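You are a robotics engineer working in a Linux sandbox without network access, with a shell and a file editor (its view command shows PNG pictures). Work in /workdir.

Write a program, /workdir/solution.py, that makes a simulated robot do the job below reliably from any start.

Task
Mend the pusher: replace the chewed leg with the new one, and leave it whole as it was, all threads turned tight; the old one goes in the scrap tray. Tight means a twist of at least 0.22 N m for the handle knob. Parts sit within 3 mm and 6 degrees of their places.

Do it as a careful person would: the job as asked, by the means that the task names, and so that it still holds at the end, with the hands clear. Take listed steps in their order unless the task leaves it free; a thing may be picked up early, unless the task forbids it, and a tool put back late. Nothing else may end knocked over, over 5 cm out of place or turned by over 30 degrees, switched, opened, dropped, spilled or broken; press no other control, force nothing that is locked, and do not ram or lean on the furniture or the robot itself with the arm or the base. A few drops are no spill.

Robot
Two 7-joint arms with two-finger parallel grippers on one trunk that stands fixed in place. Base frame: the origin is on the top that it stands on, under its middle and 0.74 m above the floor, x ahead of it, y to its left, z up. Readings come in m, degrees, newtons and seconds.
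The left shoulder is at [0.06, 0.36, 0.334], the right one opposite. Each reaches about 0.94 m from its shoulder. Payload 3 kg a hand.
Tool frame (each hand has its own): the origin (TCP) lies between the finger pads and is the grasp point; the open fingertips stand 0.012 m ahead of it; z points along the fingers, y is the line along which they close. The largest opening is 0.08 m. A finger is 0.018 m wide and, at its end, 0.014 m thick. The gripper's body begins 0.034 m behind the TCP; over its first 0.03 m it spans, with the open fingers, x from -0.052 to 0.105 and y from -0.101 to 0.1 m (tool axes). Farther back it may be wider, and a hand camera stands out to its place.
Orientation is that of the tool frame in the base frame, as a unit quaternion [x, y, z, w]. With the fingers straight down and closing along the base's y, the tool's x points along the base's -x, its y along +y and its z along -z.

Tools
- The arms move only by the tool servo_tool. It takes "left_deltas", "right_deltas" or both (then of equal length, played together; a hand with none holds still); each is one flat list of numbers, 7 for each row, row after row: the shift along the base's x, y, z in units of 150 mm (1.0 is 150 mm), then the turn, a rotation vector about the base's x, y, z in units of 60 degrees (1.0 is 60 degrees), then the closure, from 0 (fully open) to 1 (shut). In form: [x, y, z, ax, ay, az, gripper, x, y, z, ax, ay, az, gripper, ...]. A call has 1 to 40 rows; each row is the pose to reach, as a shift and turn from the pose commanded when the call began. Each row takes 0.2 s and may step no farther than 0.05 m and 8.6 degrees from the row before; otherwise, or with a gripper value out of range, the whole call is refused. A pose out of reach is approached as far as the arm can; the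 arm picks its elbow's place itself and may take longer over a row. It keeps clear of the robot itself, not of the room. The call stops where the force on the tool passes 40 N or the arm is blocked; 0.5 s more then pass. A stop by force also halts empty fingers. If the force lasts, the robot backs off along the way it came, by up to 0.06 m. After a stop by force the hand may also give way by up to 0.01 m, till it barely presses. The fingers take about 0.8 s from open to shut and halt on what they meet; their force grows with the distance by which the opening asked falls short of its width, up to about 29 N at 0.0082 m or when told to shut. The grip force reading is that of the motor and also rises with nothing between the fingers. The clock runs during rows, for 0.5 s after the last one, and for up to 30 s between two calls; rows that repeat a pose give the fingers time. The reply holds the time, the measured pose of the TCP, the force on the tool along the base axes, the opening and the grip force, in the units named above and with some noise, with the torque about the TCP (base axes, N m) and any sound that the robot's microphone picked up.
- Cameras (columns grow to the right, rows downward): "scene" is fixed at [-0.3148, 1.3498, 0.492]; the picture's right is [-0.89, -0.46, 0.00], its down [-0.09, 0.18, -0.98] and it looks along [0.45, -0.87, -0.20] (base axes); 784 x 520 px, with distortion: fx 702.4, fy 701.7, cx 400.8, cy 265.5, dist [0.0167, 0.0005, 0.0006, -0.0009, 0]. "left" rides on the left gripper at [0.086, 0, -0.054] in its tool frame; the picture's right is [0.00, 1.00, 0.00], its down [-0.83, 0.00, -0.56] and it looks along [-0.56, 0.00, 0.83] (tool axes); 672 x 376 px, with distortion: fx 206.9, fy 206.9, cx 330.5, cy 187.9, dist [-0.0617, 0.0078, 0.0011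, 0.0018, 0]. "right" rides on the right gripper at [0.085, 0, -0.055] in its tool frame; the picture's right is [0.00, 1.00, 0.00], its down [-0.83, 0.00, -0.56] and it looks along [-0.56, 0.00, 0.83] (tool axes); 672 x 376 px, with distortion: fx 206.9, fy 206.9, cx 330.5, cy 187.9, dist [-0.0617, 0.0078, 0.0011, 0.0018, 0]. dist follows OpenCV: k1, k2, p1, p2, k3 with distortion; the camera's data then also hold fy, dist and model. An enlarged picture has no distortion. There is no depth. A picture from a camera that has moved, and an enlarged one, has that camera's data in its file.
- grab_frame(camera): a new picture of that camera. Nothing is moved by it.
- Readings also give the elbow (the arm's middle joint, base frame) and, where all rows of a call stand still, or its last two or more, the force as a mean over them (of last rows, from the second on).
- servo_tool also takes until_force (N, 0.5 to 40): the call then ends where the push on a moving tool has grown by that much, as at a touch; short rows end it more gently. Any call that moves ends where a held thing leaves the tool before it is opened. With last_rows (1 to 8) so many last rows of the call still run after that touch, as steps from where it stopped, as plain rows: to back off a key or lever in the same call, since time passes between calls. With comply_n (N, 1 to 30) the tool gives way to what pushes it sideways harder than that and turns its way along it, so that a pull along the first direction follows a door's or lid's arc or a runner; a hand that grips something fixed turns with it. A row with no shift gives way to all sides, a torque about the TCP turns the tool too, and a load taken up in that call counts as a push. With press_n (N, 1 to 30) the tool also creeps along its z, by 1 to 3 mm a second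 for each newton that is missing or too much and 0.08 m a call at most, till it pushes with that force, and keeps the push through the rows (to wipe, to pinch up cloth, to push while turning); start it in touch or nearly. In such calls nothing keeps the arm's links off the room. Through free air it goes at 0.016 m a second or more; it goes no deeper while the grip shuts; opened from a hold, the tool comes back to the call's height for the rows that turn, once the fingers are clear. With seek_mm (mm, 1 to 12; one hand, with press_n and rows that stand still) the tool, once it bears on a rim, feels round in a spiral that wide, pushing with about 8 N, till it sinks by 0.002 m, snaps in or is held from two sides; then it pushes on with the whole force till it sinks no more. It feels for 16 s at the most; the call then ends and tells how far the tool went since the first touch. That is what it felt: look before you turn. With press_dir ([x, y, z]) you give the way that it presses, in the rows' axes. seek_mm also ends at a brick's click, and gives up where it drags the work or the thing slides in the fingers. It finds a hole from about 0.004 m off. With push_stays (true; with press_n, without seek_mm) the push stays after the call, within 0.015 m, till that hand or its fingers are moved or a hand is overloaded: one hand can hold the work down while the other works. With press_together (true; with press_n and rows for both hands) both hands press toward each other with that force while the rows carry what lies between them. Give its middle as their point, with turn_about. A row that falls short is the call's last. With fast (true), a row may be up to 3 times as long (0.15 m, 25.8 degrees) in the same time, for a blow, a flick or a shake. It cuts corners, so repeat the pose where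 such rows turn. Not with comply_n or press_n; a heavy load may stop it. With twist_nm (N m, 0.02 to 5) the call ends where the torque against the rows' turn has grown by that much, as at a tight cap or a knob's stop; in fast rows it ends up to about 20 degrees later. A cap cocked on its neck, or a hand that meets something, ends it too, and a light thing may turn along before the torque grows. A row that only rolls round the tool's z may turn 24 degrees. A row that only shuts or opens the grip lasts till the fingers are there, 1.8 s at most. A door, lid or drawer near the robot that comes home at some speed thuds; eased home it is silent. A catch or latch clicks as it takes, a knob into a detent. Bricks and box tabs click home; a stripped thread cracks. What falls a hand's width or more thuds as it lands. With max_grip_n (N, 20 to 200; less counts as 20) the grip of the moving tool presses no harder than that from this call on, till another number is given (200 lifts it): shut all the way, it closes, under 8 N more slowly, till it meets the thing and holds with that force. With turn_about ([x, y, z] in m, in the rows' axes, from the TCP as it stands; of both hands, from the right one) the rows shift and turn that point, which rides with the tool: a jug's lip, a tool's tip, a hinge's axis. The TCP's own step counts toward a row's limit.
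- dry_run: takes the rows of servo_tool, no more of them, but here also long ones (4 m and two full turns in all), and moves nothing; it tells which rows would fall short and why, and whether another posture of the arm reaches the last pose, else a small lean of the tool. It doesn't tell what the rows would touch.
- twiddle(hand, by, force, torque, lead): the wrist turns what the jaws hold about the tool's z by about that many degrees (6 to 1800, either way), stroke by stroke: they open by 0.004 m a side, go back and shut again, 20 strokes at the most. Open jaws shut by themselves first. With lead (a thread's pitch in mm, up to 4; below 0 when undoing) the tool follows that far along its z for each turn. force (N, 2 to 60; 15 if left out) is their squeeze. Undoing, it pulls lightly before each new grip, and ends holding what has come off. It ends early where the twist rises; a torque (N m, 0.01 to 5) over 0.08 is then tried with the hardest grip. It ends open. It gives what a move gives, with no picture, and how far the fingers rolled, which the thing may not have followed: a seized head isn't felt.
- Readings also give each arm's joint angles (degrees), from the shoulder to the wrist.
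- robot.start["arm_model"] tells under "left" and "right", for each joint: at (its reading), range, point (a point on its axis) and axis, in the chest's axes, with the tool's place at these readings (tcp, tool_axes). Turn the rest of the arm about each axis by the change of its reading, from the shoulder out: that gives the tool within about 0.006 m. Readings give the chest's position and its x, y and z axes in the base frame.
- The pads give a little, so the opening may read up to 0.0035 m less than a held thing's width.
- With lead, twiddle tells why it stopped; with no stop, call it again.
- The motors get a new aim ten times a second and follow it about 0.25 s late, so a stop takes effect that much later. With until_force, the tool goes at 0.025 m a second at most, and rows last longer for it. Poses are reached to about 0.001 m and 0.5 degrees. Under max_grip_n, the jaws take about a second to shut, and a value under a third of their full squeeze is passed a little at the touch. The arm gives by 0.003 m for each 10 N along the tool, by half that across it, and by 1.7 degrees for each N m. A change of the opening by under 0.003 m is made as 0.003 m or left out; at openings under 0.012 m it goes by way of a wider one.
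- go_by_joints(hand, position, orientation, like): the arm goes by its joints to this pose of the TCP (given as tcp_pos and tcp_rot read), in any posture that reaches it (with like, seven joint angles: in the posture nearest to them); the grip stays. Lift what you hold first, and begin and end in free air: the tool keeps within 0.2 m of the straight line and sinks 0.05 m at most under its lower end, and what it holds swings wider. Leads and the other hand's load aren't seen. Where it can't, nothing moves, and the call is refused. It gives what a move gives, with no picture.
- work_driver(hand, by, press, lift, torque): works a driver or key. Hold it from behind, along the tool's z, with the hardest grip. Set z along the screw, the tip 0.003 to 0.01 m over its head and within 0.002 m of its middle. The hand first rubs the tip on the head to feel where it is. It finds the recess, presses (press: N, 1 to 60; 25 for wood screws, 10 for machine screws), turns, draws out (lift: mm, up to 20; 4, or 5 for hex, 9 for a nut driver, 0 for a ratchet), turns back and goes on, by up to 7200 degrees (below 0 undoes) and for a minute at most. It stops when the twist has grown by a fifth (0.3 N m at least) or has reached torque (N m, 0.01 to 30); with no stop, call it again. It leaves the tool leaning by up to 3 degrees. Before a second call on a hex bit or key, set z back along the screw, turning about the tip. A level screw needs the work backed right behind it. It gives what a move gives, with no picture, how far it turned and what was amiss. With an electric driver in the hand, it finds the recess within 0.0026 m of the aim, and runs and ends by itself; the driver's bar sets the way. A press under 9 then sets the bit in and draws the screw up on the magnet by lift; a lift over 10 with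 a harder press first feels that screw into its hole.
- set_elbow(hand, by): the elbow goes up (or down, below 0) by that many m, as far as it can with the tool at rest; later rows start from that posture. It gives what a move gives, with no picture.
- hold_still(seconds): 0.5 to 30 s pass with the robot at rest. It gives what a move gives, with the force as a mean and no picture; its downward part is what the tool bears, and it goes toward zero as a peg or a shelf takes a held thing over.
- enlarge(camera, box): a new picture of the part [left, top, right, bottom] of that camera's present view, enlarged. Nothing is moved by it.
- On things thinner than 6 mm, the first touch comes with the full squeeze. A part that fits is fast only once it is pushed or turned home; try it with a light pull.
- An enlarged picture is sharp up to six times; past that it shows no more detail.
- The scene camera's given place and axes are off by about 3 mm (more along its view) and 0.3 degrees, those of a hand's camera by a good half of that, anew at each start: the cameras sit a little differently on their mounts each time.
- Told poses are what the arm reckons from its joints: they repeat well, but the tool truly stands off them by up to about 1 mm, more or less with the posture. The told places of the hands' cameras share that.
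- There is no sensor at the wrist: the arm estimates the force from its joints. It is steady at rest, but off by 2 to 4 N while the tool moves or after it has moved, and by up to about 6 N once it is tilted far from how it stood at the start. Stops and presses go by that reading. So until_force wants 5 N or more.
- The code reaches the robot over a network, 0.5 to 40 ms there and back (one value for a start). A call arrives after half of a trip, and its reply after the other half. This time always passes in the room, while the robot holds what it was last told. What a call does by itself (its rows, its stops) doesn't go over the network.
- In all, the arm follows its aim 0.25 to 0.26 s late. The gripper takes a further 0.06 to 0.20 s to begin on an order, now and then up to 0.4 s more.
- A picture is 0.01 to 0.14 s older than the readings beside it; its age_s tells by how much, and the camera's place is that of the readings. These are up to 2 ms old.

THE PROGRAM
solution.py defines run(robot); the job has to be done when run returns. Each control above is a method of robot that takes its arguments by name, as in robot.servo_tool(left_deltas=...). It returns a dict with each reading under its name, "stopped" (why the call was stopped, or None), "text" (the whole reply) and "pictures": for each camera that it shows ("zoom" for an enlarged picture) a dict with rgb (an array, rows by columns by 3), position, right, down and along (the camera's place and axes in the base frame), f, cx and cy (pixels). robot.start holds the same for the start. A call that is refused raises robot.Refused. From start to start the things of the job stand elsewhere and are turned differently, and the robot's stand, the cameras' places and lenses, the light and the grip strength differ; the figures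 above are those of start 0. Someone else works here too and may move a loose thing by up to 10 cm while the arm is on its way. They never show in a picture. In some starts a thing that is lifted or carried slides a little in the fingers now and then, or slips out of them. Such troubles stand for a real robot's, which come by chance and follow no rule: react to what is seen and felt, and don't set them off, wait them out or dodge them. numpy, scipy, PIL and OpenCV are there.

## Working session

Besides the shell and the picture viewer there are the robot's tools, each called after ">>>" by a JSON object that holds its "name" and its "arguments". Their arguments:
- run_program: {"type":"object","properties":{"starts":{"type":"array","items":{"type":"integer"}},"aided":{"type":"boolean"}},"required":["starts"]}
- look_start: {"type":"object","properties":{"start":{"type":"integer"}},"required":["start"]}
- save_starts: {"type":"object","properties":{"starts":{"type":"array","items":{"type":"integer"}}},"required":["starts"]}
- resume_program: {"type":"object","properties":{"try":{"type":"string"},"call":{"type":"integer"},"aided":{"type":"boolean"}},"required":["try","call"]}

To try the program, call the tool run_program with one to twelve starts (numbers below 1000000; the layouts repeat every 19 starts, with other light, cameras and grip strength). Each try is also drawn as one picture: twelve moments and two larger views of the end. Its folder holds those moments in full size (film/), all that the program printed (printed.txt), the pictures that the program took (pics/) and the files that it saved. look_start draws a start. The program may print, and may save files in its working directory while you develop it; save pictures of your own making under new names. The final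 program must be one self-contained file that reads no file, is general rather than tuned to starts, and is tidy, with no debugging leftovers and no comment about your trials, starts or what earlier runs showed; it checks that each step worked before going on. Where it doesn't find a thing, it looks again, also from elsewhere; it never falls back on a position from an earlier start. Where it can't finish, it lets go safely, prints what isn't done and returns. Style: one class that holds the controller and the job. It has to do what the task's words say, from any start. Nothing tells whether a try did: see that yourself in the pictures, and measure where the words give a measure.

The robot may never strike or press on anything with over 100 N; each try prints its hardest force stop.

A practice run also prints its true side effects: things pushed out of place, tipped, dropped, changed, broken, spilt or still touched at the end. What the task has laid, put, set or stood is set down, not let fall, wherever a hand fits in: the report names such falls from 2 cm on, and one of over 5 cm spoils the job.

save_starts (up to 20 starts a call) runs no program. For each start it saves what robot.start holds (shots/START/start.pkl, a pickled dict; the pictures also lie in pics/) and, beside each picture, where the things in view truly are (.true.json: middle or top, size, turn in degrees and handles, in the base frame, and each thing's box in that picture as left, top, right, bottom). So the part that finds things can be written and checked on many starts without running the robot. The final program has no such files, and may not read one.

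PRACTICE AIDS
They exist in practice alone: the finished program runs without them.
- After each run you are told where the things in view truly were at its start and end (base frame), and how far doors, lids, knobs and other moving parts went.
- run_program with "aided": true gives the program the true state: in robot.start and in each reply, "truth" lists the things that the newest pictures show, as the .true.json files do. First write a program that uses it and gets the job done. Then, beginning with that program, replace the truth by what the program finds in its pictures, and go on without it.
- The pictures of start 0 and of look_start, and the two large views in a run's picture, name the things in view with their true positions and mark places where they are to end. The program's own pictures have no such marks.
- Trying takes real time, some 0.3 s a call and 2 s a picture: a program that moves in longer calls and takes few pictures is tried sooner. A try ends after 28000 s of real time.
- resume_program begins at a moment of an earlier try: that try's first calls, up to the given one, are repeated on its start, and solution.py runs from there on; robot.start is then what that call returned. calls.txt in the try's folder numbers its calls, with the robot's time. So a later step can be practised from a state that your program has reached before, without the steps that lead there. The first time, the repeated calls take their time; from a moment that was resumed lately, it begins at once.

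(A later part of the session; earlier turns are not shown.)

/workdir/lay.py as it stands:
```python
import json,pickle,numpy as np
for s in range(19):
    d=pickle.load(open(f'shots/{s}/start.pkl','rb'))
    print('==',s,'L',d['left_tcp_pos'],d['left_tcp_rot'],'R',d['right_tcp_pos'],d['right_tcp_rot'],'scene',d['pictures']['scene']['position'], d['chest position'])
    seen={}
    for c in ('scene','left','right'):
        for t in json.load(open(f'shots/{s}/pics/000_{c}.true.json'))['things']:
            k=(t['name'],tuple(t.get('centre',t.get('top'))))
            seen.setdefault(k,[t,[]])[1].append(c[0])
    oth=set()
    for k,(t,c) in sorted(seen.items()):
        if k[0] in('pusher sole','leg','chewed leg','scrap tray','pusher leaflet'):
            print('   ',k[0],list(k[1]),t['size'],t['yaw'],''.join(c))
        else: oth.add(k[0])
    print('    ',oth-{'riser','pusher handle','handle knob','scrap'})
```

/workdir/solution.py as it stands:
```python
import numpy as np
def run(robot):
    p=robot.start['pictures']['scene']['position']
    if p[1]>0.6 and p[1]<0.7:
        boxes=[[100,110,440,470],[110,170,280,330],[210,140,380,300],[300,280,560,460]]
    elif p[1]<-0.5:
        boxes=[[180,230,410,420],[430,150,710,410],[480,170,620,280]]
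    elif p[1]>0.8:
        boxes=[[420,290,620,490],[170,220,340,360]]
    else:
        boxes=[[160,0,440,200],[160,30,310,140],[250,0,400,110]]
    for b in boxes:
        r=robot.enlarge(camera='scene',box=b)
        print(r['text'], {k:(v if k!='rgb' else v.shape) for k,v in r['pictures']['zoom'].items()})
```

>>> {"name": "run_program", "arguments": {"starts": [13,4,14,11], "aided": true}}

```text
start 13: the program ran to its end; ended at 0 s after 4 calls; force stops 0; side effects: none; picture: runs/002_start13/film.png
truly, at the start (base frame, m): pusher sole middle [0.363, 0.052, 0.039], turned -132.0 degrees; leg middle [0.129, -0.098, 0.022], turned 168.0 degrees; leg middle [0.377, 0.04, 0.022], turned 48.0 degrees; riser middle [0.363, 0.052, 0.041], turned -132.0 degrees; pusher handle middle [0.363, 0.052, 0.092], turned -132.0 degrees; handle knob middle [0.429, 0.124, 0.076], turned -132.0 degrees; handle knob middle [0.297, -0.022, 0.076], turned -132.0 degrees; chewed leg middle [0.35, 0.063, 0.022], turned -132.0 degrees; scrap top [0.32, -0.352, 0.004], turned 94.0 degrees; pusher leaflet middle [0.58, 0.022, 0.133], turned -90.0 degrees; scrap tray middle [0.32, -0.352, 0.015], turned 94.0 degrees; clamp knob middle [0.4, 0.352, 0.013], turned -70.0 degrees; clamp knob middle [0.4, 0.427, 0.013], turned -90.0 degrees
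truly, at the end (base frame, m): pusher sole middle [0.363, 0.052, 0.039], turned -132.0 degrees; leg middle [0.129, -0.098, 0.022], turned 168.0 degrees; leg middle [0.377, 0.04, 0.022], turned 48.0 degrees; riser middle [0.363, 0.052, 0.041], turned -132.0 degrees; pusher handle middle [0.363, 0.052, 0.092], turned -132.0 degrees; handle knob middle [0.429, 0.124, 0.076], turned -132.0 degrees; handle knob middle [0.297, -0.022, 0.076], turned -132.0 degrees; chewed leg middle [0.35, 0.063, 0.022], turned -132.0 degrees; scrap top [0.32, -0.352, 0.004], turned 94.0 degrees; pusher leaflet middle [0.58, 0.022, 0.133], turned -90.0 degrees; scrap tray middle [0.32, -0.352, 0.015], turned 94.0 degrees; clamp knob middle [0.4, 0.352, 0.013], turned -70.0 degrees; clamp knob middle [0.4, 0.427, 0.013], turned -90.0 degrees
1.45 times; it has an f, cx and cy of its own {'position': array([0.0732, 0.6598, 0.5241]), 'right': array([-0.8788, -0.4772,  0.    ]), 'down': array([-0.2124,  0.3911, -0.8955]), 'along': array([ 0.4273, -0.787 , -0.4451]), 'f': 1015.8, 'cx': 579.1, 'cy': 224.9, 'age_s': 0.07, 'rgb': (521, 784, 3)}
3.25 times; it has an f, cx and cy of its own {'position': array([0.0732, 0.6598, 0.5241]), 'right': array([-0.8788, -0.4772,  0.    ]), 'down': array([-0.2124,  0.3911, -0.8955]), 'along': array([ 0.4273, -0.787 , -0.4451]), 'f': 2284.8, 'cx': 1059.3, 'cy': 310.6, 'age_s': 0.1, 'rgb': (521, 784, 3)}
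3.25 times; it has an f, cx and cy of its own {'position': array([0.0732, 0.6598, 0.5241]), 'right': array([-0.8788, -0.4772,  0.    ]), 'down': array([-0.2124,  0.3911, -0.8955]), 'along': array([ 0.4273, -0.787 , -0.4451]), 'f': 2283.6, 'cx': 735.1, 'cy': 408.1, 'age_s': 0.074, 'rgb': (521, 784, 3)}
2.90 times; it has an f, cx and cy of its own {'position': array([0.0732, 0.6598, 0.5241]), 'right': array([-0.8788, -0.4772,  0.    ]), 'down': array([-0.2124,  0.3911, -0.8955]), 'along': array([ 0.4273, -0.787 , -0.4451]), 'f': 2033.5, 'cx': 307.3, 'cy': -42.1, 'age_s': 0.094, 'rgb': (521, 784, 3)}

start 4: the program ran to its end; ended at 0 s after 3 calls; force stops 0; side effects: none; picture: runs/002_start4/film.png
truly, at the start (base frame, m): pusher sole middle [0.25, 0.141, 0.039], turned -39.0 degrees; leg middle [0.264, -0.063, 0.022], turned -166.0 degrees; riser middle [0.25, 0.141, 0.041], turned -39.0 degrees; pusher handle middle [0.25, 0.141, 0.092], turned -39.0 degrees; handle knob middle [0.174, 0.201, 0.076], turned -39.0 degrees; handle knob middle [0.327, 0.079, 0.076], turned -39.0 degrees; chewed leg middle [0.239, 0.127, 0.022], turned -39.0 degrees; scrap top [0.455, -0.17, 0.004], turned -90.0 degrees; pusher leaflet middle [0.617, 0.001, 0.133], turned -91.0 degrees; clamp knob middle [0.45, 0.402, 0.013], turned -70.0 degrees; clamp knob middle [0.45, 0.477, 0.013], turned -90.0 degrees; scrap tray middle [0.455, -0.17, 0.015], turned -90.0 degrees; feather middle [0.358, 0.418, 0.008], turned -90.0 degrees; spacer middle [0.445, 0.545, 0.014], turned -90.0 degrees; feather middle [0.359, 0.466, 0.008], turned -93.0 degrees; feather middle [0.358, 0.511, 0.008], turned -89.0 degrees
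truly, at the end (base frame, m): pusher sole middle [0.25, 0.141, 0.039], turned -39.0 degrees; leg middle [0.264, -0.063, 0.022], turned -166.0 degrees; riser middle [0.25, 0.141, 0.041], turned -39.0 degrees; pusher handle middle [0.25, 0.141, 0.092], turned -39.0 degrees; handle knob middle [0.174, 0.201, 0.076], turned -39.0 degrees; handle knob middle [0.327, 0.079, 0.076], turned -39.0 degrees; chewed leg middle [0.239, 0.127, 0.022], turned -39.0 degrees; scrap top [0.455, -0.17, 0.004], turned -90.0 degrees; pusher leaflet middle [0.617, 0.001, 0.133], turned -91.0 degrees; clamp knob middle [0.45, 0.402, 0.013], turned -70.0 degrees; clamp knob middle [0.45, 0.477, 0.013], turned -90.0 degrees; scrap tray middle [0.455, -0.17, 0.015], turned -90.0 degrees; feather middle [0.358, 0.418, 0.008], turned -90.0 degrees; spacer middle [0.445, 0.545, 0.014], turned -90.0 degrees; feather middle [0.359, 0.466, 0.008], turned -93.0 degrees; feather middle [0.358, 0.511, 0.008], turned -89.0 degrees
2.74 times; it has an f, cx and cy of its own {'position': array([ 0.1169, -0.838 ,  0.3105]), 'right': array([ 0.9512, -0.3085,  0.    ]), 'down': array([-0.0612, -0.1888, -0.9801]), 'along': array([ 0.3023,  0.9323, -0.1985]), 'f': 1924.6, 'cx': 681.1, 'cy': 97.3, 'age_s': 0.133, 'rgb': (521, 784, 3)}
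2.00 times; it has an f, cx and cy of its own {'position': array([ 0.1169, -0.838 ,  0.3105]), 'right': array([ 0.9512, -0.3085,  0.    ]), 'down': array([-0.0612, -0.1888, -0.9801]), 'along': array([ 0.3023,  0.9323, -0.1985]), 'f': 1405.5, 'cx': 54.0, 'cy': 231.2, 'age_s': 0.126, 'rgb': (521, 784, 3)}
4.73 times; it has an f, cx and cy of its own {'position': array([ 0.1169, -0.838 ,  0.3105]), 'right': array([ 0.9512, -0.3085,  0.    ]), 'down': array([-0.0612, -0.1888, -0.9801]), 'along': array([ 0.3023,  0.9323, -0.1985]), 'f': 3320.0, 'cx': -312.9, 'cy': 451.7, 'age_s': 0.119, 'rgb': (521, 784, 3)}

start 14: the program ran to its end; ended at 0 s after 2 calls; force stops 0; side effects: none; picture: runs/002_start14/film.png
truly, at the start (base frame, m): pusher sole middle [0.291, 0.143, 0.039], turned -45.0 degrees; leg middle [0.304, 0.155, 0.022], turned 135.0 degrees; riser middle [0.291, 0.143, 0.041], turned -45.0 degrees; pusher handle middle [0.291, 0.143, 0.092], turned -45.0 degrees; handle knob middle [0.222, 0.211, 0.076], turned -45.0 degrees; handle knob middle [0.362, 0.073, 0.076], turned -45.0 degrees; chewed leg middle [0.279, 0.13, 0.022], turned -45.0 degrees; clamp knob middle [0.4, 0.452, 0.013], turned -70.0 degrees; pusher leaflet middle [0.577, 0.134, 0.133], turned -90.0 degrees; clamp knob middle [0.4, 0.527, 0.013], turned -90.0 degrees; spacer middle [0.395, 0.595, 0.014], turned -90.0 degrees; scrap tray middle [0.405, -0.12, 0.015], turned -90.0 degrees; spacer middle [0.395, 0.655, 0.014], turned -90.0 degrees
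truly, at the end (base frame, m): pusher sole middle [0.291, 0.143, 0.039], turned -45.0 degrees; leg middle [0.304, 0.155, 0.022], turned 135.0 degrees; riser middle [0.291, 0.143, 0.041], turned -45.0 degrees; pusher handle middle [0.291, 0.143, 0.092], turned -45.0 degrees; handle knob middle [0.222, 0.211, 0.076], turned -45.0 degrees; handle knob middle [0.362, 0.073, 0.076], turned -45.0 degrees; chewed leg middle [0.279, 0.13, 0.022], turned -45.0 degrees; clamp knob middle [0.4, 0.452, 0.013], turned -70.0 degrees; pusher leaflet middle [0.577, 0.134, 0.133], turned -90.0 degrees; clamp knob middle [0.4, 0.527, 0.013], turned -90.0 degrees; spacer middle [0.395, 0.595, 0.014], turned -90.0 degrees; scrap tray middle [0.405, -0.12, 0.015], turned -90.0 degrees; spacer middle [0.395, 0.655, 0.014], turned -90.0 degrees
2.61 times; it has an f, cx and cy of its own {'position': array([0.073 , 0.8683, 0.3254]), 'right': array([-0.8992, -0.4374,  0.    ]), 'down': array([-0.0806,  0.1656, -0.9829]), 'along': array([ 0.43  , -0.8839, -0.1842]), 'f': 1830.5, 'cx': 81.5, 'cy': -63.8, 'age_s': 0.023, 'rgb': (521, 784, 3)}
3.72 times; it has an f, cx and cy of its own {'position': array([0.073 , 0.8683, 0.3254]), 'right': array([-0.8992, -0.4374,  0.    ]), 'down': array([-0.0806,  0.1656, -0.9829]), 'along': array([ 0.43  , -0.8839, -0.1842]), 'f': 2610.1, 'cx': 932.4, 'cy': 169.2, 'age_s': 0.016, 'rgb': (521, 784, 3)}

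start 11: the program ran to its end; ended at 0 s after 3 calls; force stops 0; side effects: none; picture: runs/002_start11/film.png
truly, at the start (base frame, m): pusher sole middle [0.217, 0.07, 0.039], turned -164.0 degrees; leg middle [0.23, -0.182, 0.022], turned -37.0 degrees; leg middle [0.222, 0.053, 0.022], turned 16.0 degrees; riser middle [0.217, 0.07, 0.041], turned -164.0 degrees; pusher handle middle [0.217, 0.07, 0.092], turned -164.0 degrees; handle knob middle [0.311, 0.096, 0.076], turned -164.0 degrees; handle knob middle [0.122, 0.043, 0.076], turned -164.0 degrees; chewed leg middle [0.213, 0.087, 0.022], turned -164.0 degrees; scrap top [0.405, -0.17, 0.004], turned -90.0 degrees; clamp knob middle [0.4, 0.402, 0.013], turned -70.0 degrees; clamp knob middle [0.4, 0.477, 0.013], turned -90.0 degrees; pusher leaflet middle [0.568, 0.023, 0.133], turned -92.0 degrees; spacer middle [0.395, 0.545, 0.014], turned -90.0 degrees; feather middle [0.308, 0.418, 0.008], turned -90.0 degrees; feather middle [0.309, 0.466, 0.008], turned -93.0 degrees; spacer middle [0.395, 0.605, 0.014], turned -90.0 degrees
truly, at the end (base frame, m): pusher sole middle [0.217, 0.07, 0.039], turned -164.0 degrees; leg middle [0.23, -0.182, 0.022], turned -37.0 degrees; leg middle [0.222, 0.053, 0.022], turned 16.0 degrees; riser middle [0.217, 0.07, 0.041], turned -164.0 degrees; pusher handle middle [0.217, 0.07, 0.092], turned -164.0 degrees; handle knob middle [0.311, 0.096, 0.076], turned -164.0 degrees; handle knob middle [0.122, 0.043, 0.076], turned -164.0 degrees; chewed leg middle [0.213, 0.087, 0.022], turned -164.0 degrees; scrap top [0.405, -0.17, 0.004], turned -90.0 degrees; clamp knob middle [0.4, 0.402, 0.013], turned -70.0 degrees; clamp knob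 middle [0.4, 0.477, 0.013], turned -90.0 degrees; pusher leaflet middle [0.568, 0.023, 0.133], turned -92.0 degrees; spacer middle [0.395, 0.545, 0.014], turned -90.0 degrees; feather middle [0.308, 0.418, 0.008], turned -90.0 degrees; feather middle [0.309, 0.466, 0.008], turned -93.0 degrees; spacer middle [0.395, 0.605, 0.014], turned -90.0 degrees
2.61 times; it has an f, cx and cy of its own {'position': array([0.0449, 0.1005, 1.0687]), 'right': array([-0.4963, -0.8682,  0.    ]), 'down': array([-0.8579,  0.4904, -0.1536]), 'along': array([ 0.1333, -0.0762, -0.9881]), 'f': 1310.5, 'cx': 653.4, 'cy': 691.0, 'age_s': 0.104, 'rgb': (521, 784, 3)}
4.74 times; it has an f, cx and cy of its own {'position': array([0.0449, 0.1005, 1.0687]), 'right': array([-0.4963, -0.8682,  0.    ]), 'down': array([-0.8579,  0.4904, -0.1536]), 'along': array([ 0.1333, -0.0762, -0.9881]), 'f': 2380.0, 'cx': 1173.5, 'cy': 1113.3, 'age_s': 0.067, 'rgb': (521, 784, 3)}
4.75 times; it has an f, cx and cy of its own {'position': array([0.0449, 0.1005, 1.0687]), 'right': array([-0.4963, -0.8682,  0.    ]), 'down': array([-0.8579,  0.4904, -0.1536]), 'along': array([ 0.1333, -0.0762, -0.9881]), 'f': 2385.3, 'cx': 750.2, 'cy': 1257.8, 'age_s': 0.097, 'rgb': (521, 784, 3)}
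```

```bash
cd /workdir; ls runs/002_start13 runs/002_start13/pics; cat runs/002_start13/calls.txt; python3 -c "
import cv2,glob,numpy as np
f=sorted(glob.glob('runs/002_start13/pics/*zoom*.png'))+sorted(glob.glob('runs/002_start4/pics/*zoom*.png'))+sorted(glob.glob('runs/002_start14/pics/*zoom*.png'))+sorted(glob.glob('runs/002_start11/pics/*zoom*.png'))
print(f)
I=[cv2.imread(x) for x in f]
cv2.imwrite('tmp/a.png',np.vstack([np.hstack([I[1],I[2]]),np.hstack([I[3],I[4]])]))
cv2.imwrite('tmp/b.png',np.vstack([np.hstack([I[7],I[9]]),np.hstack([I[10],I[11]])]))
"
```

```text
runs/002_start13:
calls.txt
film
film.png
pics
printed.txt
solution.py

runs/002_start13/pics:
000_left.json
000_left.png
000_right.json
000_right.png
000_scene.json
000_scene.png
001_zoom.json
001_zoom.png
002_zoom.json
002_zoom.png
003_zoom.json
003_zoom.png
004_zoom.json
004_zoom.png
1 0.1 s enlarge
2 0.1 s enlarge
3 0.1 s enlarge
4 0.1 s enlarge
['runs/002_start13/pics/001_zoom.png', 'runs/002_start13/pics/002_zoom.png', 'runs/002_start13/pics/003_zoom.png', 'runs/002_start13/pics/004_zoom.png', 'runs/002_start4/pics/001_zoom.png', 'runs/002_start4/pics/002_zoom.png', 'runs/002_start4/pics/003_zoom.png', 'runs/002_start14/pics/001_zoom.png', 'runs/002_start14/pics/002_zoom.png', 'runs/002_start11/pics/001_zoom.png', 'runs/002_start11/pics/002_zoom.png', 'runs/002_start11/pics/003_zoom.png']
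```

View /workdir/tmp/a.png

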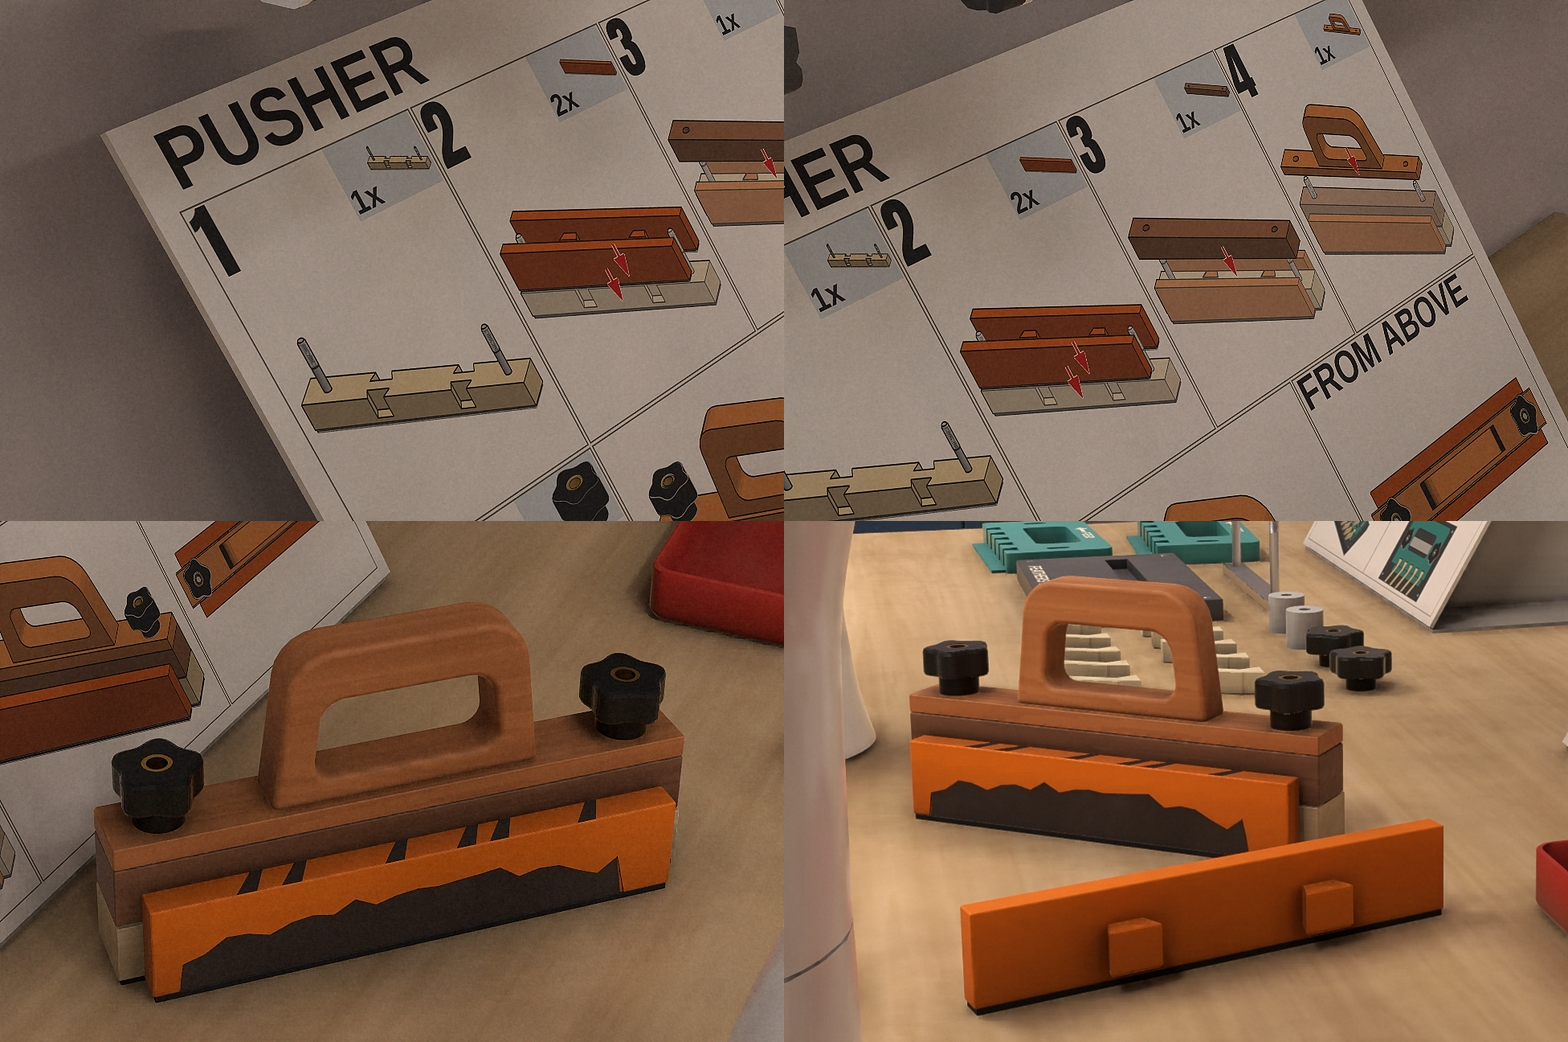

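View /workdir/tmp/b.png

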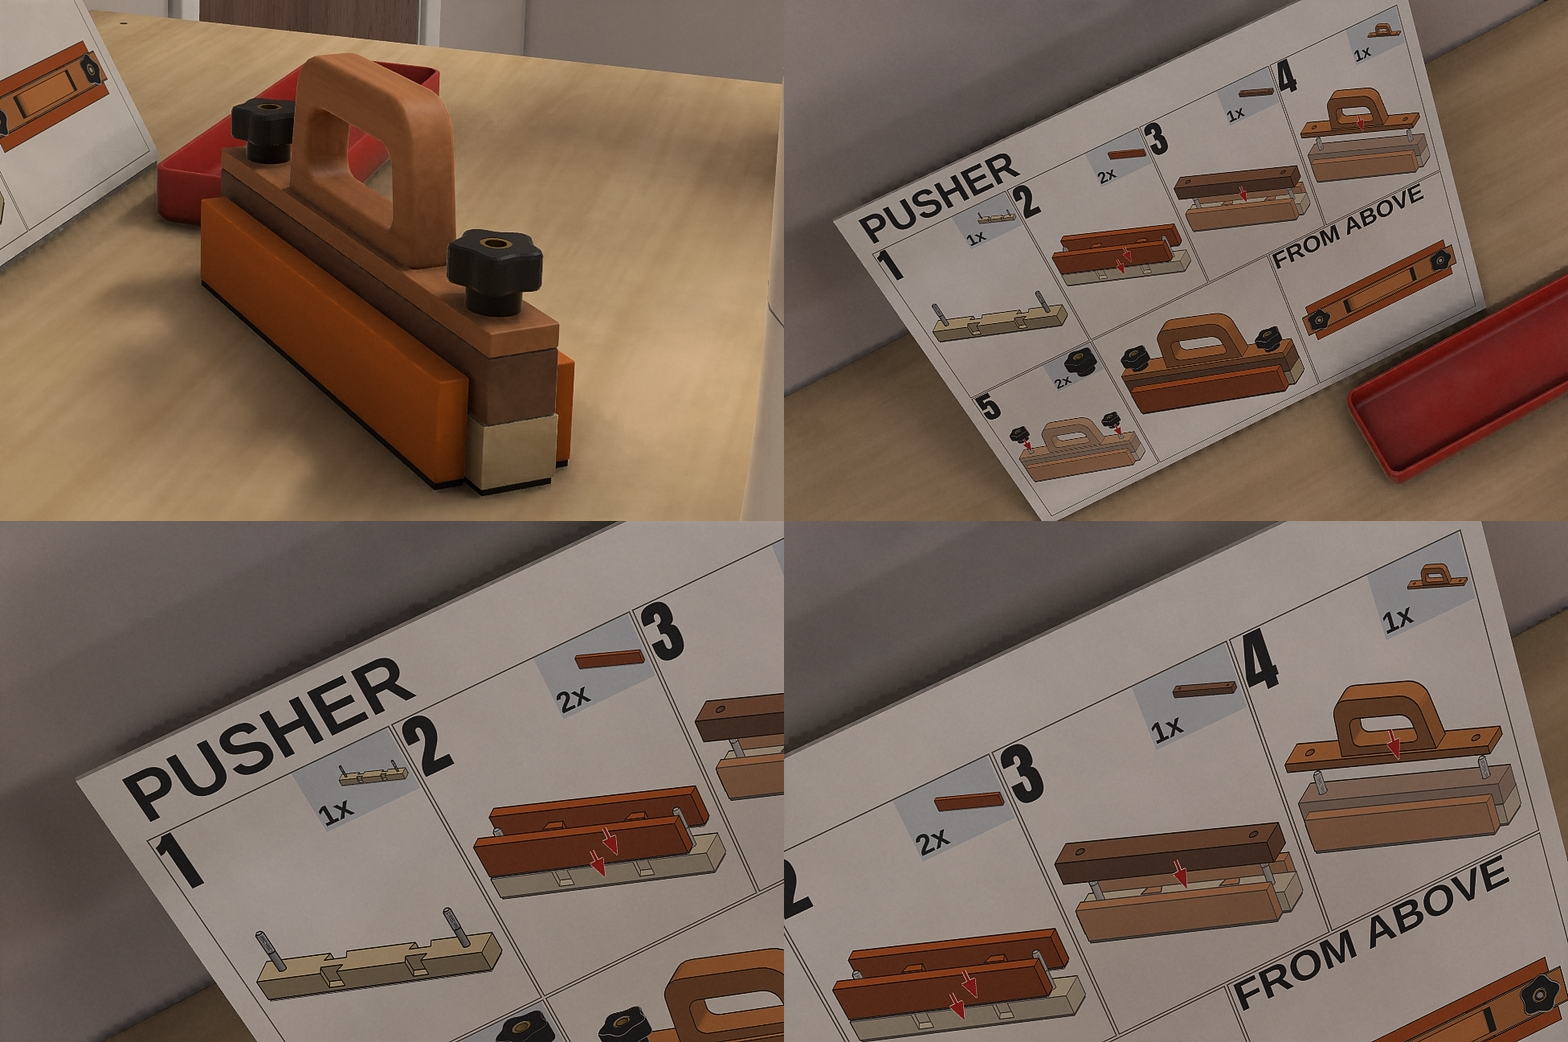

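```bash
cd /workdir
cat > base.py <<'E'
import numpy as np, cv2, pickle
from scipy.spatial.transform import Rotation as Rot
np.set_printoptions(precision=4, suppress=True, linewidth=160)
def down(yaw):
    """tool z down, tool x along yaw (deg)"""
    a=np.radians(yaw); x=np.array([np.cos(a),np.sin(a),0]); z=np.array([0,0,-1.])
    return np.column_stack([x,np.cross(z,x),z])
class B:
    def __init__(s,robot):
        s.r=robot; s.last=robot.start; s.grip={'left':0.,'right':0.}
        for h in s.grip: s.grip[h]=float(np.clip(1-s.last[h+'_finger_gap']/0.08,0,1))
    def call(s,name,**k):
        r=getattr(s.r,name)(**k)
        if 'left_tcp_pos' in r: s.last=r
        return r
    def pose(s,h): return np.array(s.last[h+'_tcp_pos']),Rot.from_quat(s.last[h+'_tcp_rot']).as_matrix()
    def show(s,h,tag=''):
        p,R=s.pose(h); l=s.last
        print(tag,'t',l['time_s'],p,'yaw %.2f'%np.degrees(np.arctan2(R[1,0],R[0,0])),'z',R[:,2],'F',l[h+'_contact_force'],'T',l[h+'_ft_torque'],'gap',l[h+'_finger_gap'],l[h+'_grip_force'],'q',l[h+'_joint angles'],l['stopped'])
    def rel(s,h,d=(0,0,0),rv=(0,0,0),g=None,step=0.04,ang=8,hold=0,**k):
        d=np.array(d,float); rv=np.array(rv,float)
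        if g is not None: s.grip[h]=g
        n=max(1,int(np.ceil(np.linalg.norm(d)/step)),int(np.ceil(np.linalg.norm(rv)/ang)))
        rows=[]
        for i in list(range(1,n+1))+[n]*hold:
            rows+=list(d*i/n/0.15)+list(rv*i/n/60)+[s.grip[h]]
        return s.call('servo_tool',**{h+'_deltas':[float(x) for x in rows]},**k)
    def move(s,h,p,R=None,**k):
        p0,R0=s.pose(h)
        rv=np.zeros(3) if R is None else Rot.from_matrix(R@R0.T).as_rotvec(degrees=True)
        return s.rel(h,np.array(p)-p0,rv,**k)
    def truth(s,r=None):
        t=(r or s.last)['truth']
        return t['things'] if isinstance(t,dict) else t
    def tell(s,names=('pusher sole','handle knob')):
        r=s.call('grab_frame',camera='scene')
        for t in s.truth(r):
            if t['name'] in names: print('   ',t['name'],t['centre'],t['yaw'],t.get('tilt'),t['foot_top_z'])
        return r
E
cat > e1.py <<'E'
def run(robot):
    b=B(robot)
    print(type(robot.start['truth']), str(robot.start['truth'])[:300])
    r=robot.enlarge(camera='scene',box=[40,0,330,200])
    print(r.keys())
    c=np.array([0.363,0.052,0])
    b.rel('right',(0,-0.15,0.0))
    r=b.move('left',[0.40,0.10,0.25],down(180)); b.show('left'); print(r['text']); print(r.keys(), r['pictures'].keys())
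    b.move('left',[0.40,0.10,0.25],down(180)); b.show('left')
    b.move('left',[0.40,0.10,0.25],down(180)); b.show('left')
    robot.enlarge(camera='scene',box=[300,0,784,320])
    b.move('left',[0.40,0.10,0.20],down(138)); b.show('left')
    robot.enlarge(camera='scene',box=[300,0,784,320])
    b.move('left',[0.40,0.10,0.20],down(138)); b.show('left')
    b.rel('left',(0.0003,0,0)); b.show('left')
    b.rel('left',(0.0003,0,0)); b.show('left')
    b.rel('left',(-0.0003,0,0)); b.show('left')
    b.rel('left',(-0.0003,0,0)); b.show('left')
    b.rel('left',rv=(0,0,0.2)); b.show('left')
    b.rel('left',rv=(0,0,0.2)); b.show('left')
    b.rel('left',rv=(0,0,-0.2)); b.show('left')
    b.move('left',[0.40,0.10,0.20],down(245),g=0.6); b.show('left')
    robot.enlarge(camera='scene',box=[300,0,784,320])
    print(robot.dry_run(left_deltas=[0,0,0,0,0,2,0]))
E
cat base.py e1.py > solution.py
```

```text
(no output)
```

>>> {"name": "run_program", "arguments": {"starts": [13], "aided": true}}

```text
start 13: the program ran to its end; ended at 15 s after 19 calls; force stops 0; side effects: none; picture: runs/003_start13/film.png
truly, at the start (base frame, m): pusher sole middle [0.363, 0.052, 0.039], turned -132.0 degrees; leg middle [0.129, -0.098, 0.022], turned 168.0 degrees; leg middle [0.377, 0.04, 0.022], turned 48.0 degrees; riser middle [0.363, 0.052, 0.041], turned -132.0 degrees; pusher handle middle [0.363, 0.052, 0.092], turned -132.0 degrees; handle knob middle [0.429, 0.124, 0.076], turned -132.0 degrees; handle knob middle [0.297, -0.022, 0.076], turned -132.0 degrees; chewed leg middle [0.35, 0.063, 0.022], turned -132.0 degrees; scrap top [0.32, -0.352, 0.004], turned 94.0 degrees; pusher leaflet middle [0.58, 0.022, 0.133], turned -90.0 degrees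; scrap tray middle [0.32, -0.352, 0.015], turned 94.0 degrees; clamp knob middle [0.4, 0.352, 0.013], turned -70.0 degrees; clamp knob middle [0.4, 0.427, 0.013], turned -90.0 degrees
truly, at the end (base frame, m): pusher sole middle [0.363, 0.052, 0.039], turned -132.0 degrees; leg middle [0.129, -0.098, 0.022], turned 168.0 degrees; leg middle [0.377, 0.04, 0.022], turned 48.0 degrees; riser middle [0.363, 0.052, 0.041], turned -132.0 degrees; pusher handle middle [0.363, 0.052, 0.092], turned -132.0 degrees; handle knob middle [0.429, 0.124, 0.076], turned -132.0 degrees; handle knob middle [0.297, -0.022, 0.076], turned -132.0 degrees; chewed leg middle [0.35, 0.063, 0.022], turned -132.0 degrees; scrap top [0.32, -0.352, 0.004], turned 94.0 degrees; pusher leaflet middle [0.58, 0.022, 0.133], turned -90.0 degrees; clamp knob middle [0.4, 0.352, 0.013], turned -70.0 degrees; clamp knob middle [0.4, 0.427, 0.013], turned -90.0 degrees; scrap tray middle [0.32, -0.352, 0.015], turned 94.0 degrees; spacer middle [0.395, 0.495, 0.014], turned -90.0 degrees
.3, 14.4, 150.1, 4.0, 37.6, -7.4] None
 t 15.3 [0.3996 0.1003 0.1993] yaw -114.65 z [-0.0044 -0.0005 -1.    ] F [-0.3, -1.0, -3.2] T [0.1, -0.12, 0.02] gap 0.0322 0.1 q [13.7, -8.6, 24.2, 149.8, 5.9, 38.4, 98.4] None
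{'stopped': None, 'text': "left hand would fall short: row 1 (row 1: the arm would meet the robot's body; short by 0.0 m and 57.0 degrees; another posture of the arm reaches the last pose)", 'left hand would fall short': "row 1 (row 1: the arm would meet the robot's body; short by 0.0 m and 57.0 degrees; another posture of the arm reaches the last pose)", 'truth': [{'name': 'pusher sole', 'centre': [0.363, 0.052, 0.039], 'size': [0.24, 0.032, 0.077], 'yaw': -132.0, 'tilt': 0, 'foot_top_z': [0.0, 0.077]}, {'name': 'leg', 'centre': [0.129, -0.098, 0.022], 'size': [0.22, 0.023, 0.043], 'yaw': 168.0, 'tilt': 0, 'foot_top_z': [0.0, 0.043]}, {'name': 'leg', 'centre': [0.377, 0.04, 0.022], 'size': [0.22, 0.023, 0.043], 'yaw': 48.0, 'tilt': 0, 'foot_top_z': [0.0, 0.043]}, {'name': 'riser', 'centre': [0.363, 0.052, 0.041], 'size': [0.24, 0.03, 0.026], 'yaw': -132.0, 'tilt': 0, 'foot_top_z': [0.028, 0.054]}, {'name': 'pusher handle', 'centre': [0.363, 0.052, 0.092], 'size': [0.24, 0.03, 0.076], 'yaw': -132.0, 'tilt': 0, 'foot_top_z': [0.054, 0.13]}, {'name': 'handle knob', 'centre': [0.429, 0.124, 0.076], 'size': [0.033, 0.034, 0.025], 'yaw': -132.0, 'tilt': 0, 'foot_top_z': [0.064, 0.089]}, {'name': 'handle knob', 'centre': [0.297, -0.022, 0.076], 'size': [0.033, 0.034, 0.025], 'yaw': -132.0, 'tilt': 0, 'foot_top_z': [0.064, 0.089]}, {'name': 'chewed leg', 'centre': [0.35, 0.063, 0.022], 'size': [0.22, 0.023, 0.043], 'yaw': -132.0, 'tilt': 0, 'foot_top_z': [0.0, 0.043]}, {'name': 'scrap', 'top': [0.32, -0.352, 0.004], 'size': [0.264, 0.079], 'yaw': 94.0}, {'name': 'pusher leaflet', 'centre': [0.58, 0.022, 0.133], 'size': [0.42, 0.193, 0.265], 'yaw': -90.0, 'tilt': 0, 'foot_top_z': [0.0, 0.265]}, {'name': 'clamp knob', 'centre': [0.4, 0.352, 0.013], 'size': [0.04, 0.042, 0.025], 'yaw':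 -70.0, 'tilt': 0, 'foot_top_z': [0.0, 0.025]}, {'name': 'clamp knob', 'centre': [0.4, 0.427, 0.013], 'size': [0.04, 0.042, 0.025], 'yaw': -90.0, 'tilt': 0, 'foot_top_z': [0.0, 0.025]}, {'name': 'scrap tray', 'centre': [0.32, -0.352, 0.015], 'size': [0.27, 0.085, 0.03], 'yaw': 94.0, 'tilt': 0, 'foot_top_z': [0.0, 0.03]}, {'name': 'spacer', 'centre': [0.395, 0.495, 0.014], 'size': [0.028, 0.028, 0.028], 'yaw': -90.0, 'tilt': 0, 'foot_top_z': [0.0, 0.028]}], 'pictures': {}}
```

```bash
cd /workdir; cut -c1-260 runs/003_start13/printed.txt; ls runs/003_start13/pics | grep png | tr '\n' ' '; python3 -c "
import cv2,glob,numpy as np
f=sorted(glob.glob('runs/003_start13/pics/*zoom*.png'))
I=[cv2.imread(x) for x in f]
cv2.imwrite('tmp/a.png',np.vstack([np.hstack([I[0],I[1]]),np.hstack([I[2],I[3]])]))
"
```

```text
<class 'list'> [{'name': 'pusher sole', 'centre': [0.363, 0.052, 0.039], 'size': [0.24, 0.032, 0.077], 'yaw': -132.0, 'tilt': 0, 'foot_top_z': [0.0, 0.077]}, {'name': 'leg', 'centre': [0.129, -0.098, 0.022], 'size': [0.22, 0.023, 0.043], 'yaw': 168.0, 'tilt': 
dict_keys(['stopped', 'text', '2.60 times; it has an f, cx and cy of its own', 'truth', 'pictures'])
 t 3.0 [0.3992 0.1005 0.2494] yaw -179.89 z [ 0.002  0.002 -1.   ] F [-0.6, 0.6, 0.0] T [0.01, -0.07, 0.07] gap 0.08 0.0 q [19.3, -14.7, 18.3, 147.4, 6.1, 46.7, 32.9] None
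time_s: 3.0
left_tcp_pos: [0.3992, 0.1005, 0.2494]
left_tcp_rot: [-0.001, 1.0, 0.001, 0.001]
left_contact_force: [-0.6, 0.6, 0.0]
left_ft_torque: [0.01, -0.07, 0.07]
left_finger_gap: 0.08
left_grip_force: 0.0
left_joint angles: [19.3, -14.7, 18.3, 147.4, 6.1, 46.7, 32.9]
left_elbow: [0.0469, 0.3369, 0.6601]
right_tcp_pos: [0.5686, -0.4299, 0.2805]
right_tcp_rot: [0.0, 1.0, 0.0, 0.0]
right_contact_force: [-2.3, 2.3, 0.1]
right_ft_torque: [-0.3, -0.35, 0.0]
right_finger_gap: 0.08
right_grip_force: 0.0
right_joint angles: [-3.3, -2.4, -4.5, 129.4, -0.2, 53.0, -7.7]
right_elbow: [0.129, -0.3701, 0.6532]
left joints allow a turn about the tool's z of: [250.0, -90.0]
chest position: [-0.0, 0.0001, 0.3339]
chest axes: [[1.0, 0.0, 0.0], [0.0, 1.0, 0.0], [0.0, 0.0, 1.0]]
dict_keys(['stopped', 'text', 'time_s', 'left_tcp_pos', 'left_tcp_rot', 'left_contact_force', 'left_ft_torque', 'left_finger_gap', 'left_grip_force', 'left_joint angles', 'left_elbow', 'right_tcp_pos', 'right_tcp_rot', 'right_contact_force', 'right_ft_torque',
 t 3.8 [0.4006 0.1003 0.2504] yaw 180.00 z [ 0.  0. -1.] F [-0.6, 1.1, -0.3] T [-0.01, -0.15, 0.06] gap 0.08 0.1 q [19.3, -14.6, 18.2, 147.1, 6.2, 46.9, 32.7] None
 t 4.5 [0.3997 0.0996 0.2503] yaw 180.00 z [ 0.  0. -1.] F [-0.7, 1.0, -0.2] T [0.02, -0.18, 0.04] gap 0.08 0.1 q [19.3, -14.7, 18.2, 147.2, 6.2, 46.9, 32.8] None
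 t 6.2 [0.4006 0.0994 0.2   ] yaw 137.69 z [-0.0067  0.0048 -1.    ] F [1.3, -0.1, -0.4] T [0.0, 0.14, 0.12] gap 0.08 0.0 q [23.2, -7.9, 14.5, 149.4, 3.2, 38.6, -7.3] None
 t 7.0 [0.4005 0.1005 0.2   ] yaw 138.31 z [ 0.0028 -0.0096 -1.    ] F [2.5, 0.0, -1.1] T [0.08, 0.29, 0.03] gap 0.08 0.0 q [23.2, -8.3, 14.4, 150.1, 4.0, 37.5, -7.4] None
 t 7.7 [0.4005 0.1006 0.2001] yaw 138.31 z [ 0.0028 -0.0096 -1.    ] F [2.5, 0.0, -1.1] T [0.08, 0.3, 0.03] gap 0.08 0.1 q [23.2, -8.3, 14.4, 150.1, 4.0, 37.6, -7.4] None
 t 8.4 [0.4005 0.1006 0.2001] yaw 138.31 z [ 0.0028 -0.0096 -1.    ] F [2.5, 0.0, -1.1] T [0.08, 0.3, 0.03] gap 0.08 0.1 q [23.2, -8.3, 14.4, 150.1, 4.0, 37.6, -7.4] None
 t 9.1 [0.4005 0.1006 0.2001] yaw 138.31 z [ 0.0028 -0.0096 -1.    ] F [2.5, 0.0, -1.2] T [0.09, 0.3, 0.03] gap 0.08 0.0 q [23.2, -8.3, 14.4, 150.1, 4.0, 37.6, -7.4] None
 t 9.9 [0.4005 0.1006 0.2001] yaw 138.31 z [ 0.0028 -0.0096 -1.    ] F [2.5, 0.0, -1.1] T [0.08, 0.3, 0.03] gap 0.08 0.1 q [23.2, -8.3, 14.4, 150.1, 4.0, 37.6, -7.4] None
 t 10.6 [0.4005 0.1006 0.2001] yaw 138.31 z [ 0.0028 -0.0096 -1.    ] F [2.5, 0.0, -1.1] T [0.09, 0.3, 0.03] gap 0.08 0.1 q [23.2, -8.3, 14.4, 150.1, 4.0, 37.6, -7.4] None
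 t 11.3 [0.4005 0.1006 0.2001] yaw 138.31 z [ 0.0028 -0.0096 -1.    ] F [2.5, 0.0, -1.2] T [0.08, 0.3, 0.03] gap 0.08 0.1 q [23.2, -8.3, 14.4, 150.1, 4.0, 37.6, -7.4] None
 t 12.0 [0.4005 0.1006 0.2001] yaw 138.31 z [ 0.0028 -0.0096 -1.    ] F [2.5, 0.0, -1.1] T [0.09, 0.3, 0.03] gap 0.08 0.0 q [23.2, -8.3, 14.4, 150.1, 4.0, 37.6, -7.4] None
 t 15.3 [0.3996 0.1003 0.1993] yaw -114.65 z [-0.0044 -0.0005 -1.    ] F [-0.3, -1.0, -3.2] T [0.1, -0.12, 0.02] gap 0.0322 0.1 q [13.7, -8.6, 24.2, 149.8, 5.9, 38.4, 98.4] None
{'stopped': None, 'text': "left hand would fall short: row 1 (row 1: the arm would meet the robot's body; short by 0.0 m and 57.0 degrees; another posture of the arm reaches the last pose)", 'left hand would fall short': "row 1 (row 1: the arm would meet the r
000_left.png 000_right.png 000_scene.png 001_zoom.png 006_zoom.png 009_zoom.png 020_zoom.png 
```

View /workdir/tmp/a.png

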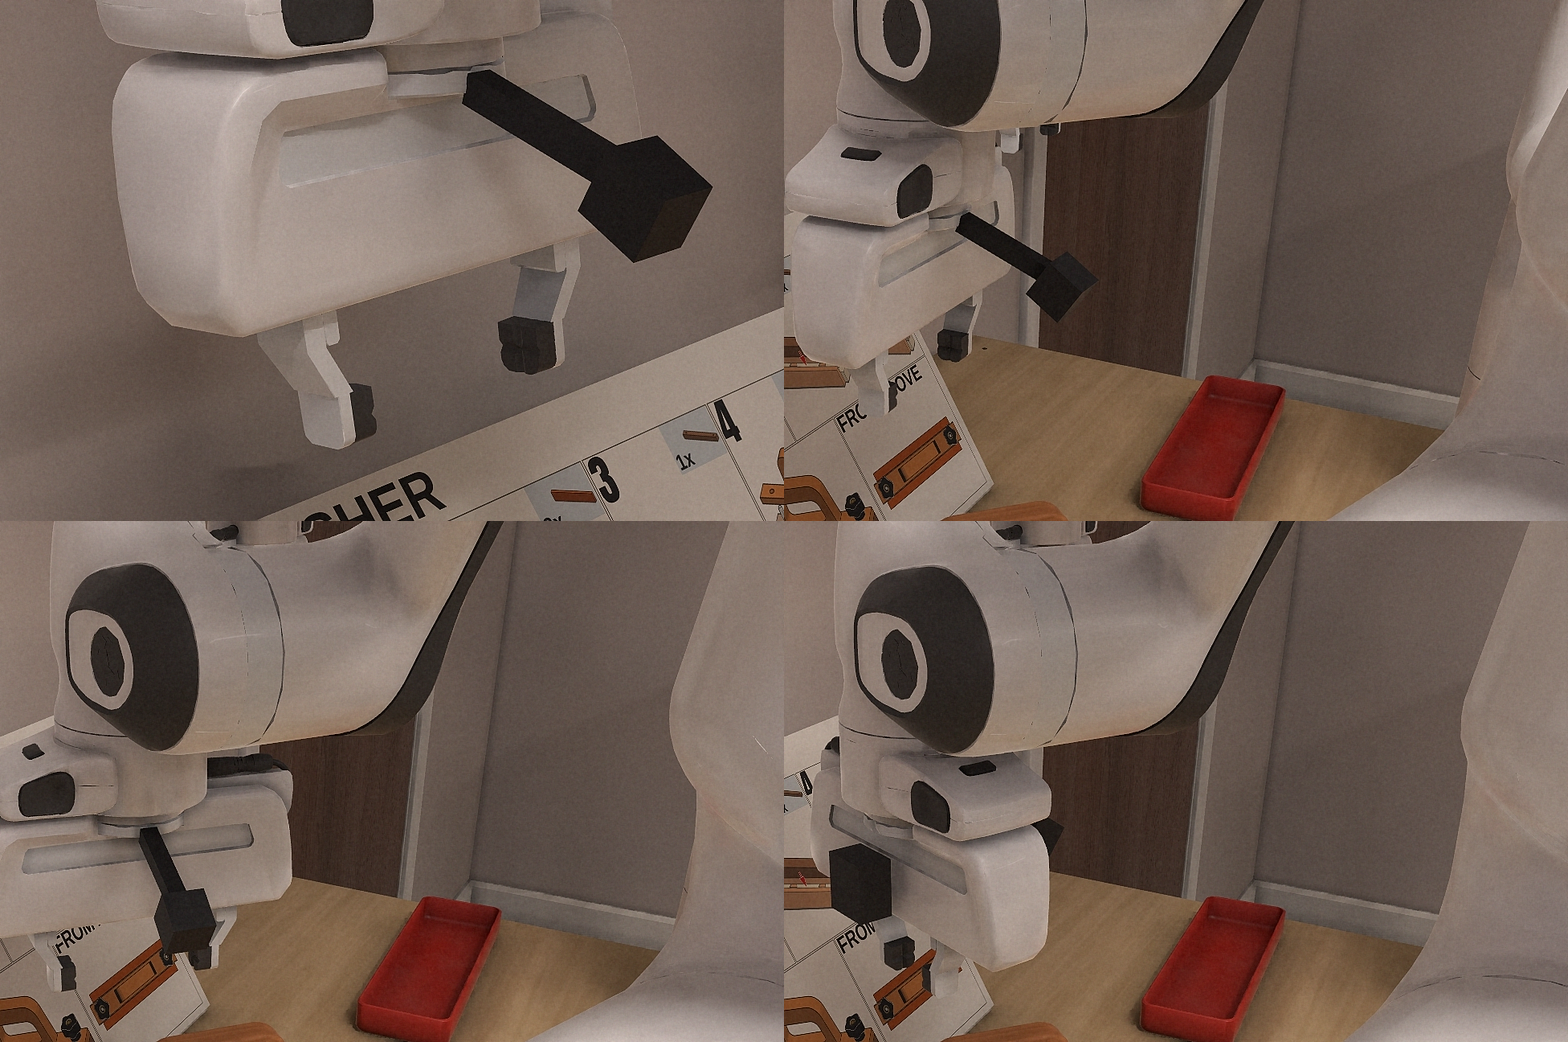

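```bash
cd /workdir; cat > e2.py <<'E'
def run(robot):
    b=B(robot)
    c=np.array([0.363,0.052,0]); a=np.radians(-132); u=np.array([np.cos(a),np.sin(a),0]); v=np.array([-u[1],u[0],0])
    b.rel('right',(0,-0.15,0.0))
    b.move('left',c-0.06*v*-1*0+[0,0,0.25],down(138))
    b.move('left',c-0.08*v+[0,0,0.12],down(138))
    robot.grab_frame(camera='left')
    robot.enlarge(camera='left',box=[200,40,470,220])
    b.move('left',c-0.16*v+[0,0,0.035],down(138))
    robot.grab_frame(camera='left')
    robot.enlarge(camera='left',box=[200,100,470,280])
    b.move('left',c-0.16*v+[0,0,0.2],down(138))
    k=c-0.098*u
    b.move('left',k+[0,0,0.16],down(228),g=0.35)
    b.move('left',k+[0,0,0.0975],down(228)); b.show('left')
    robot.grab_frame(camera='left')
    robot.enlarge(camera='scene',box=[280,180,540,400])
    for by,lead in((-180,0),(-720,-1),(-1800,-1),(-1800,-1)):
        r=b.call('twiddle',hand='left',by=by,lead=lead,force=30); b.show('left'); print([ (k,v) for k,v in r.items() if not k.startswith(('left_','right_','chest','truth','text'))])
        b.tell()
        robot.enlarge(camera='scene',box=[280,180,540,400])
E
cat base.py e2.py > solution.py
```

```text
(no output)
```

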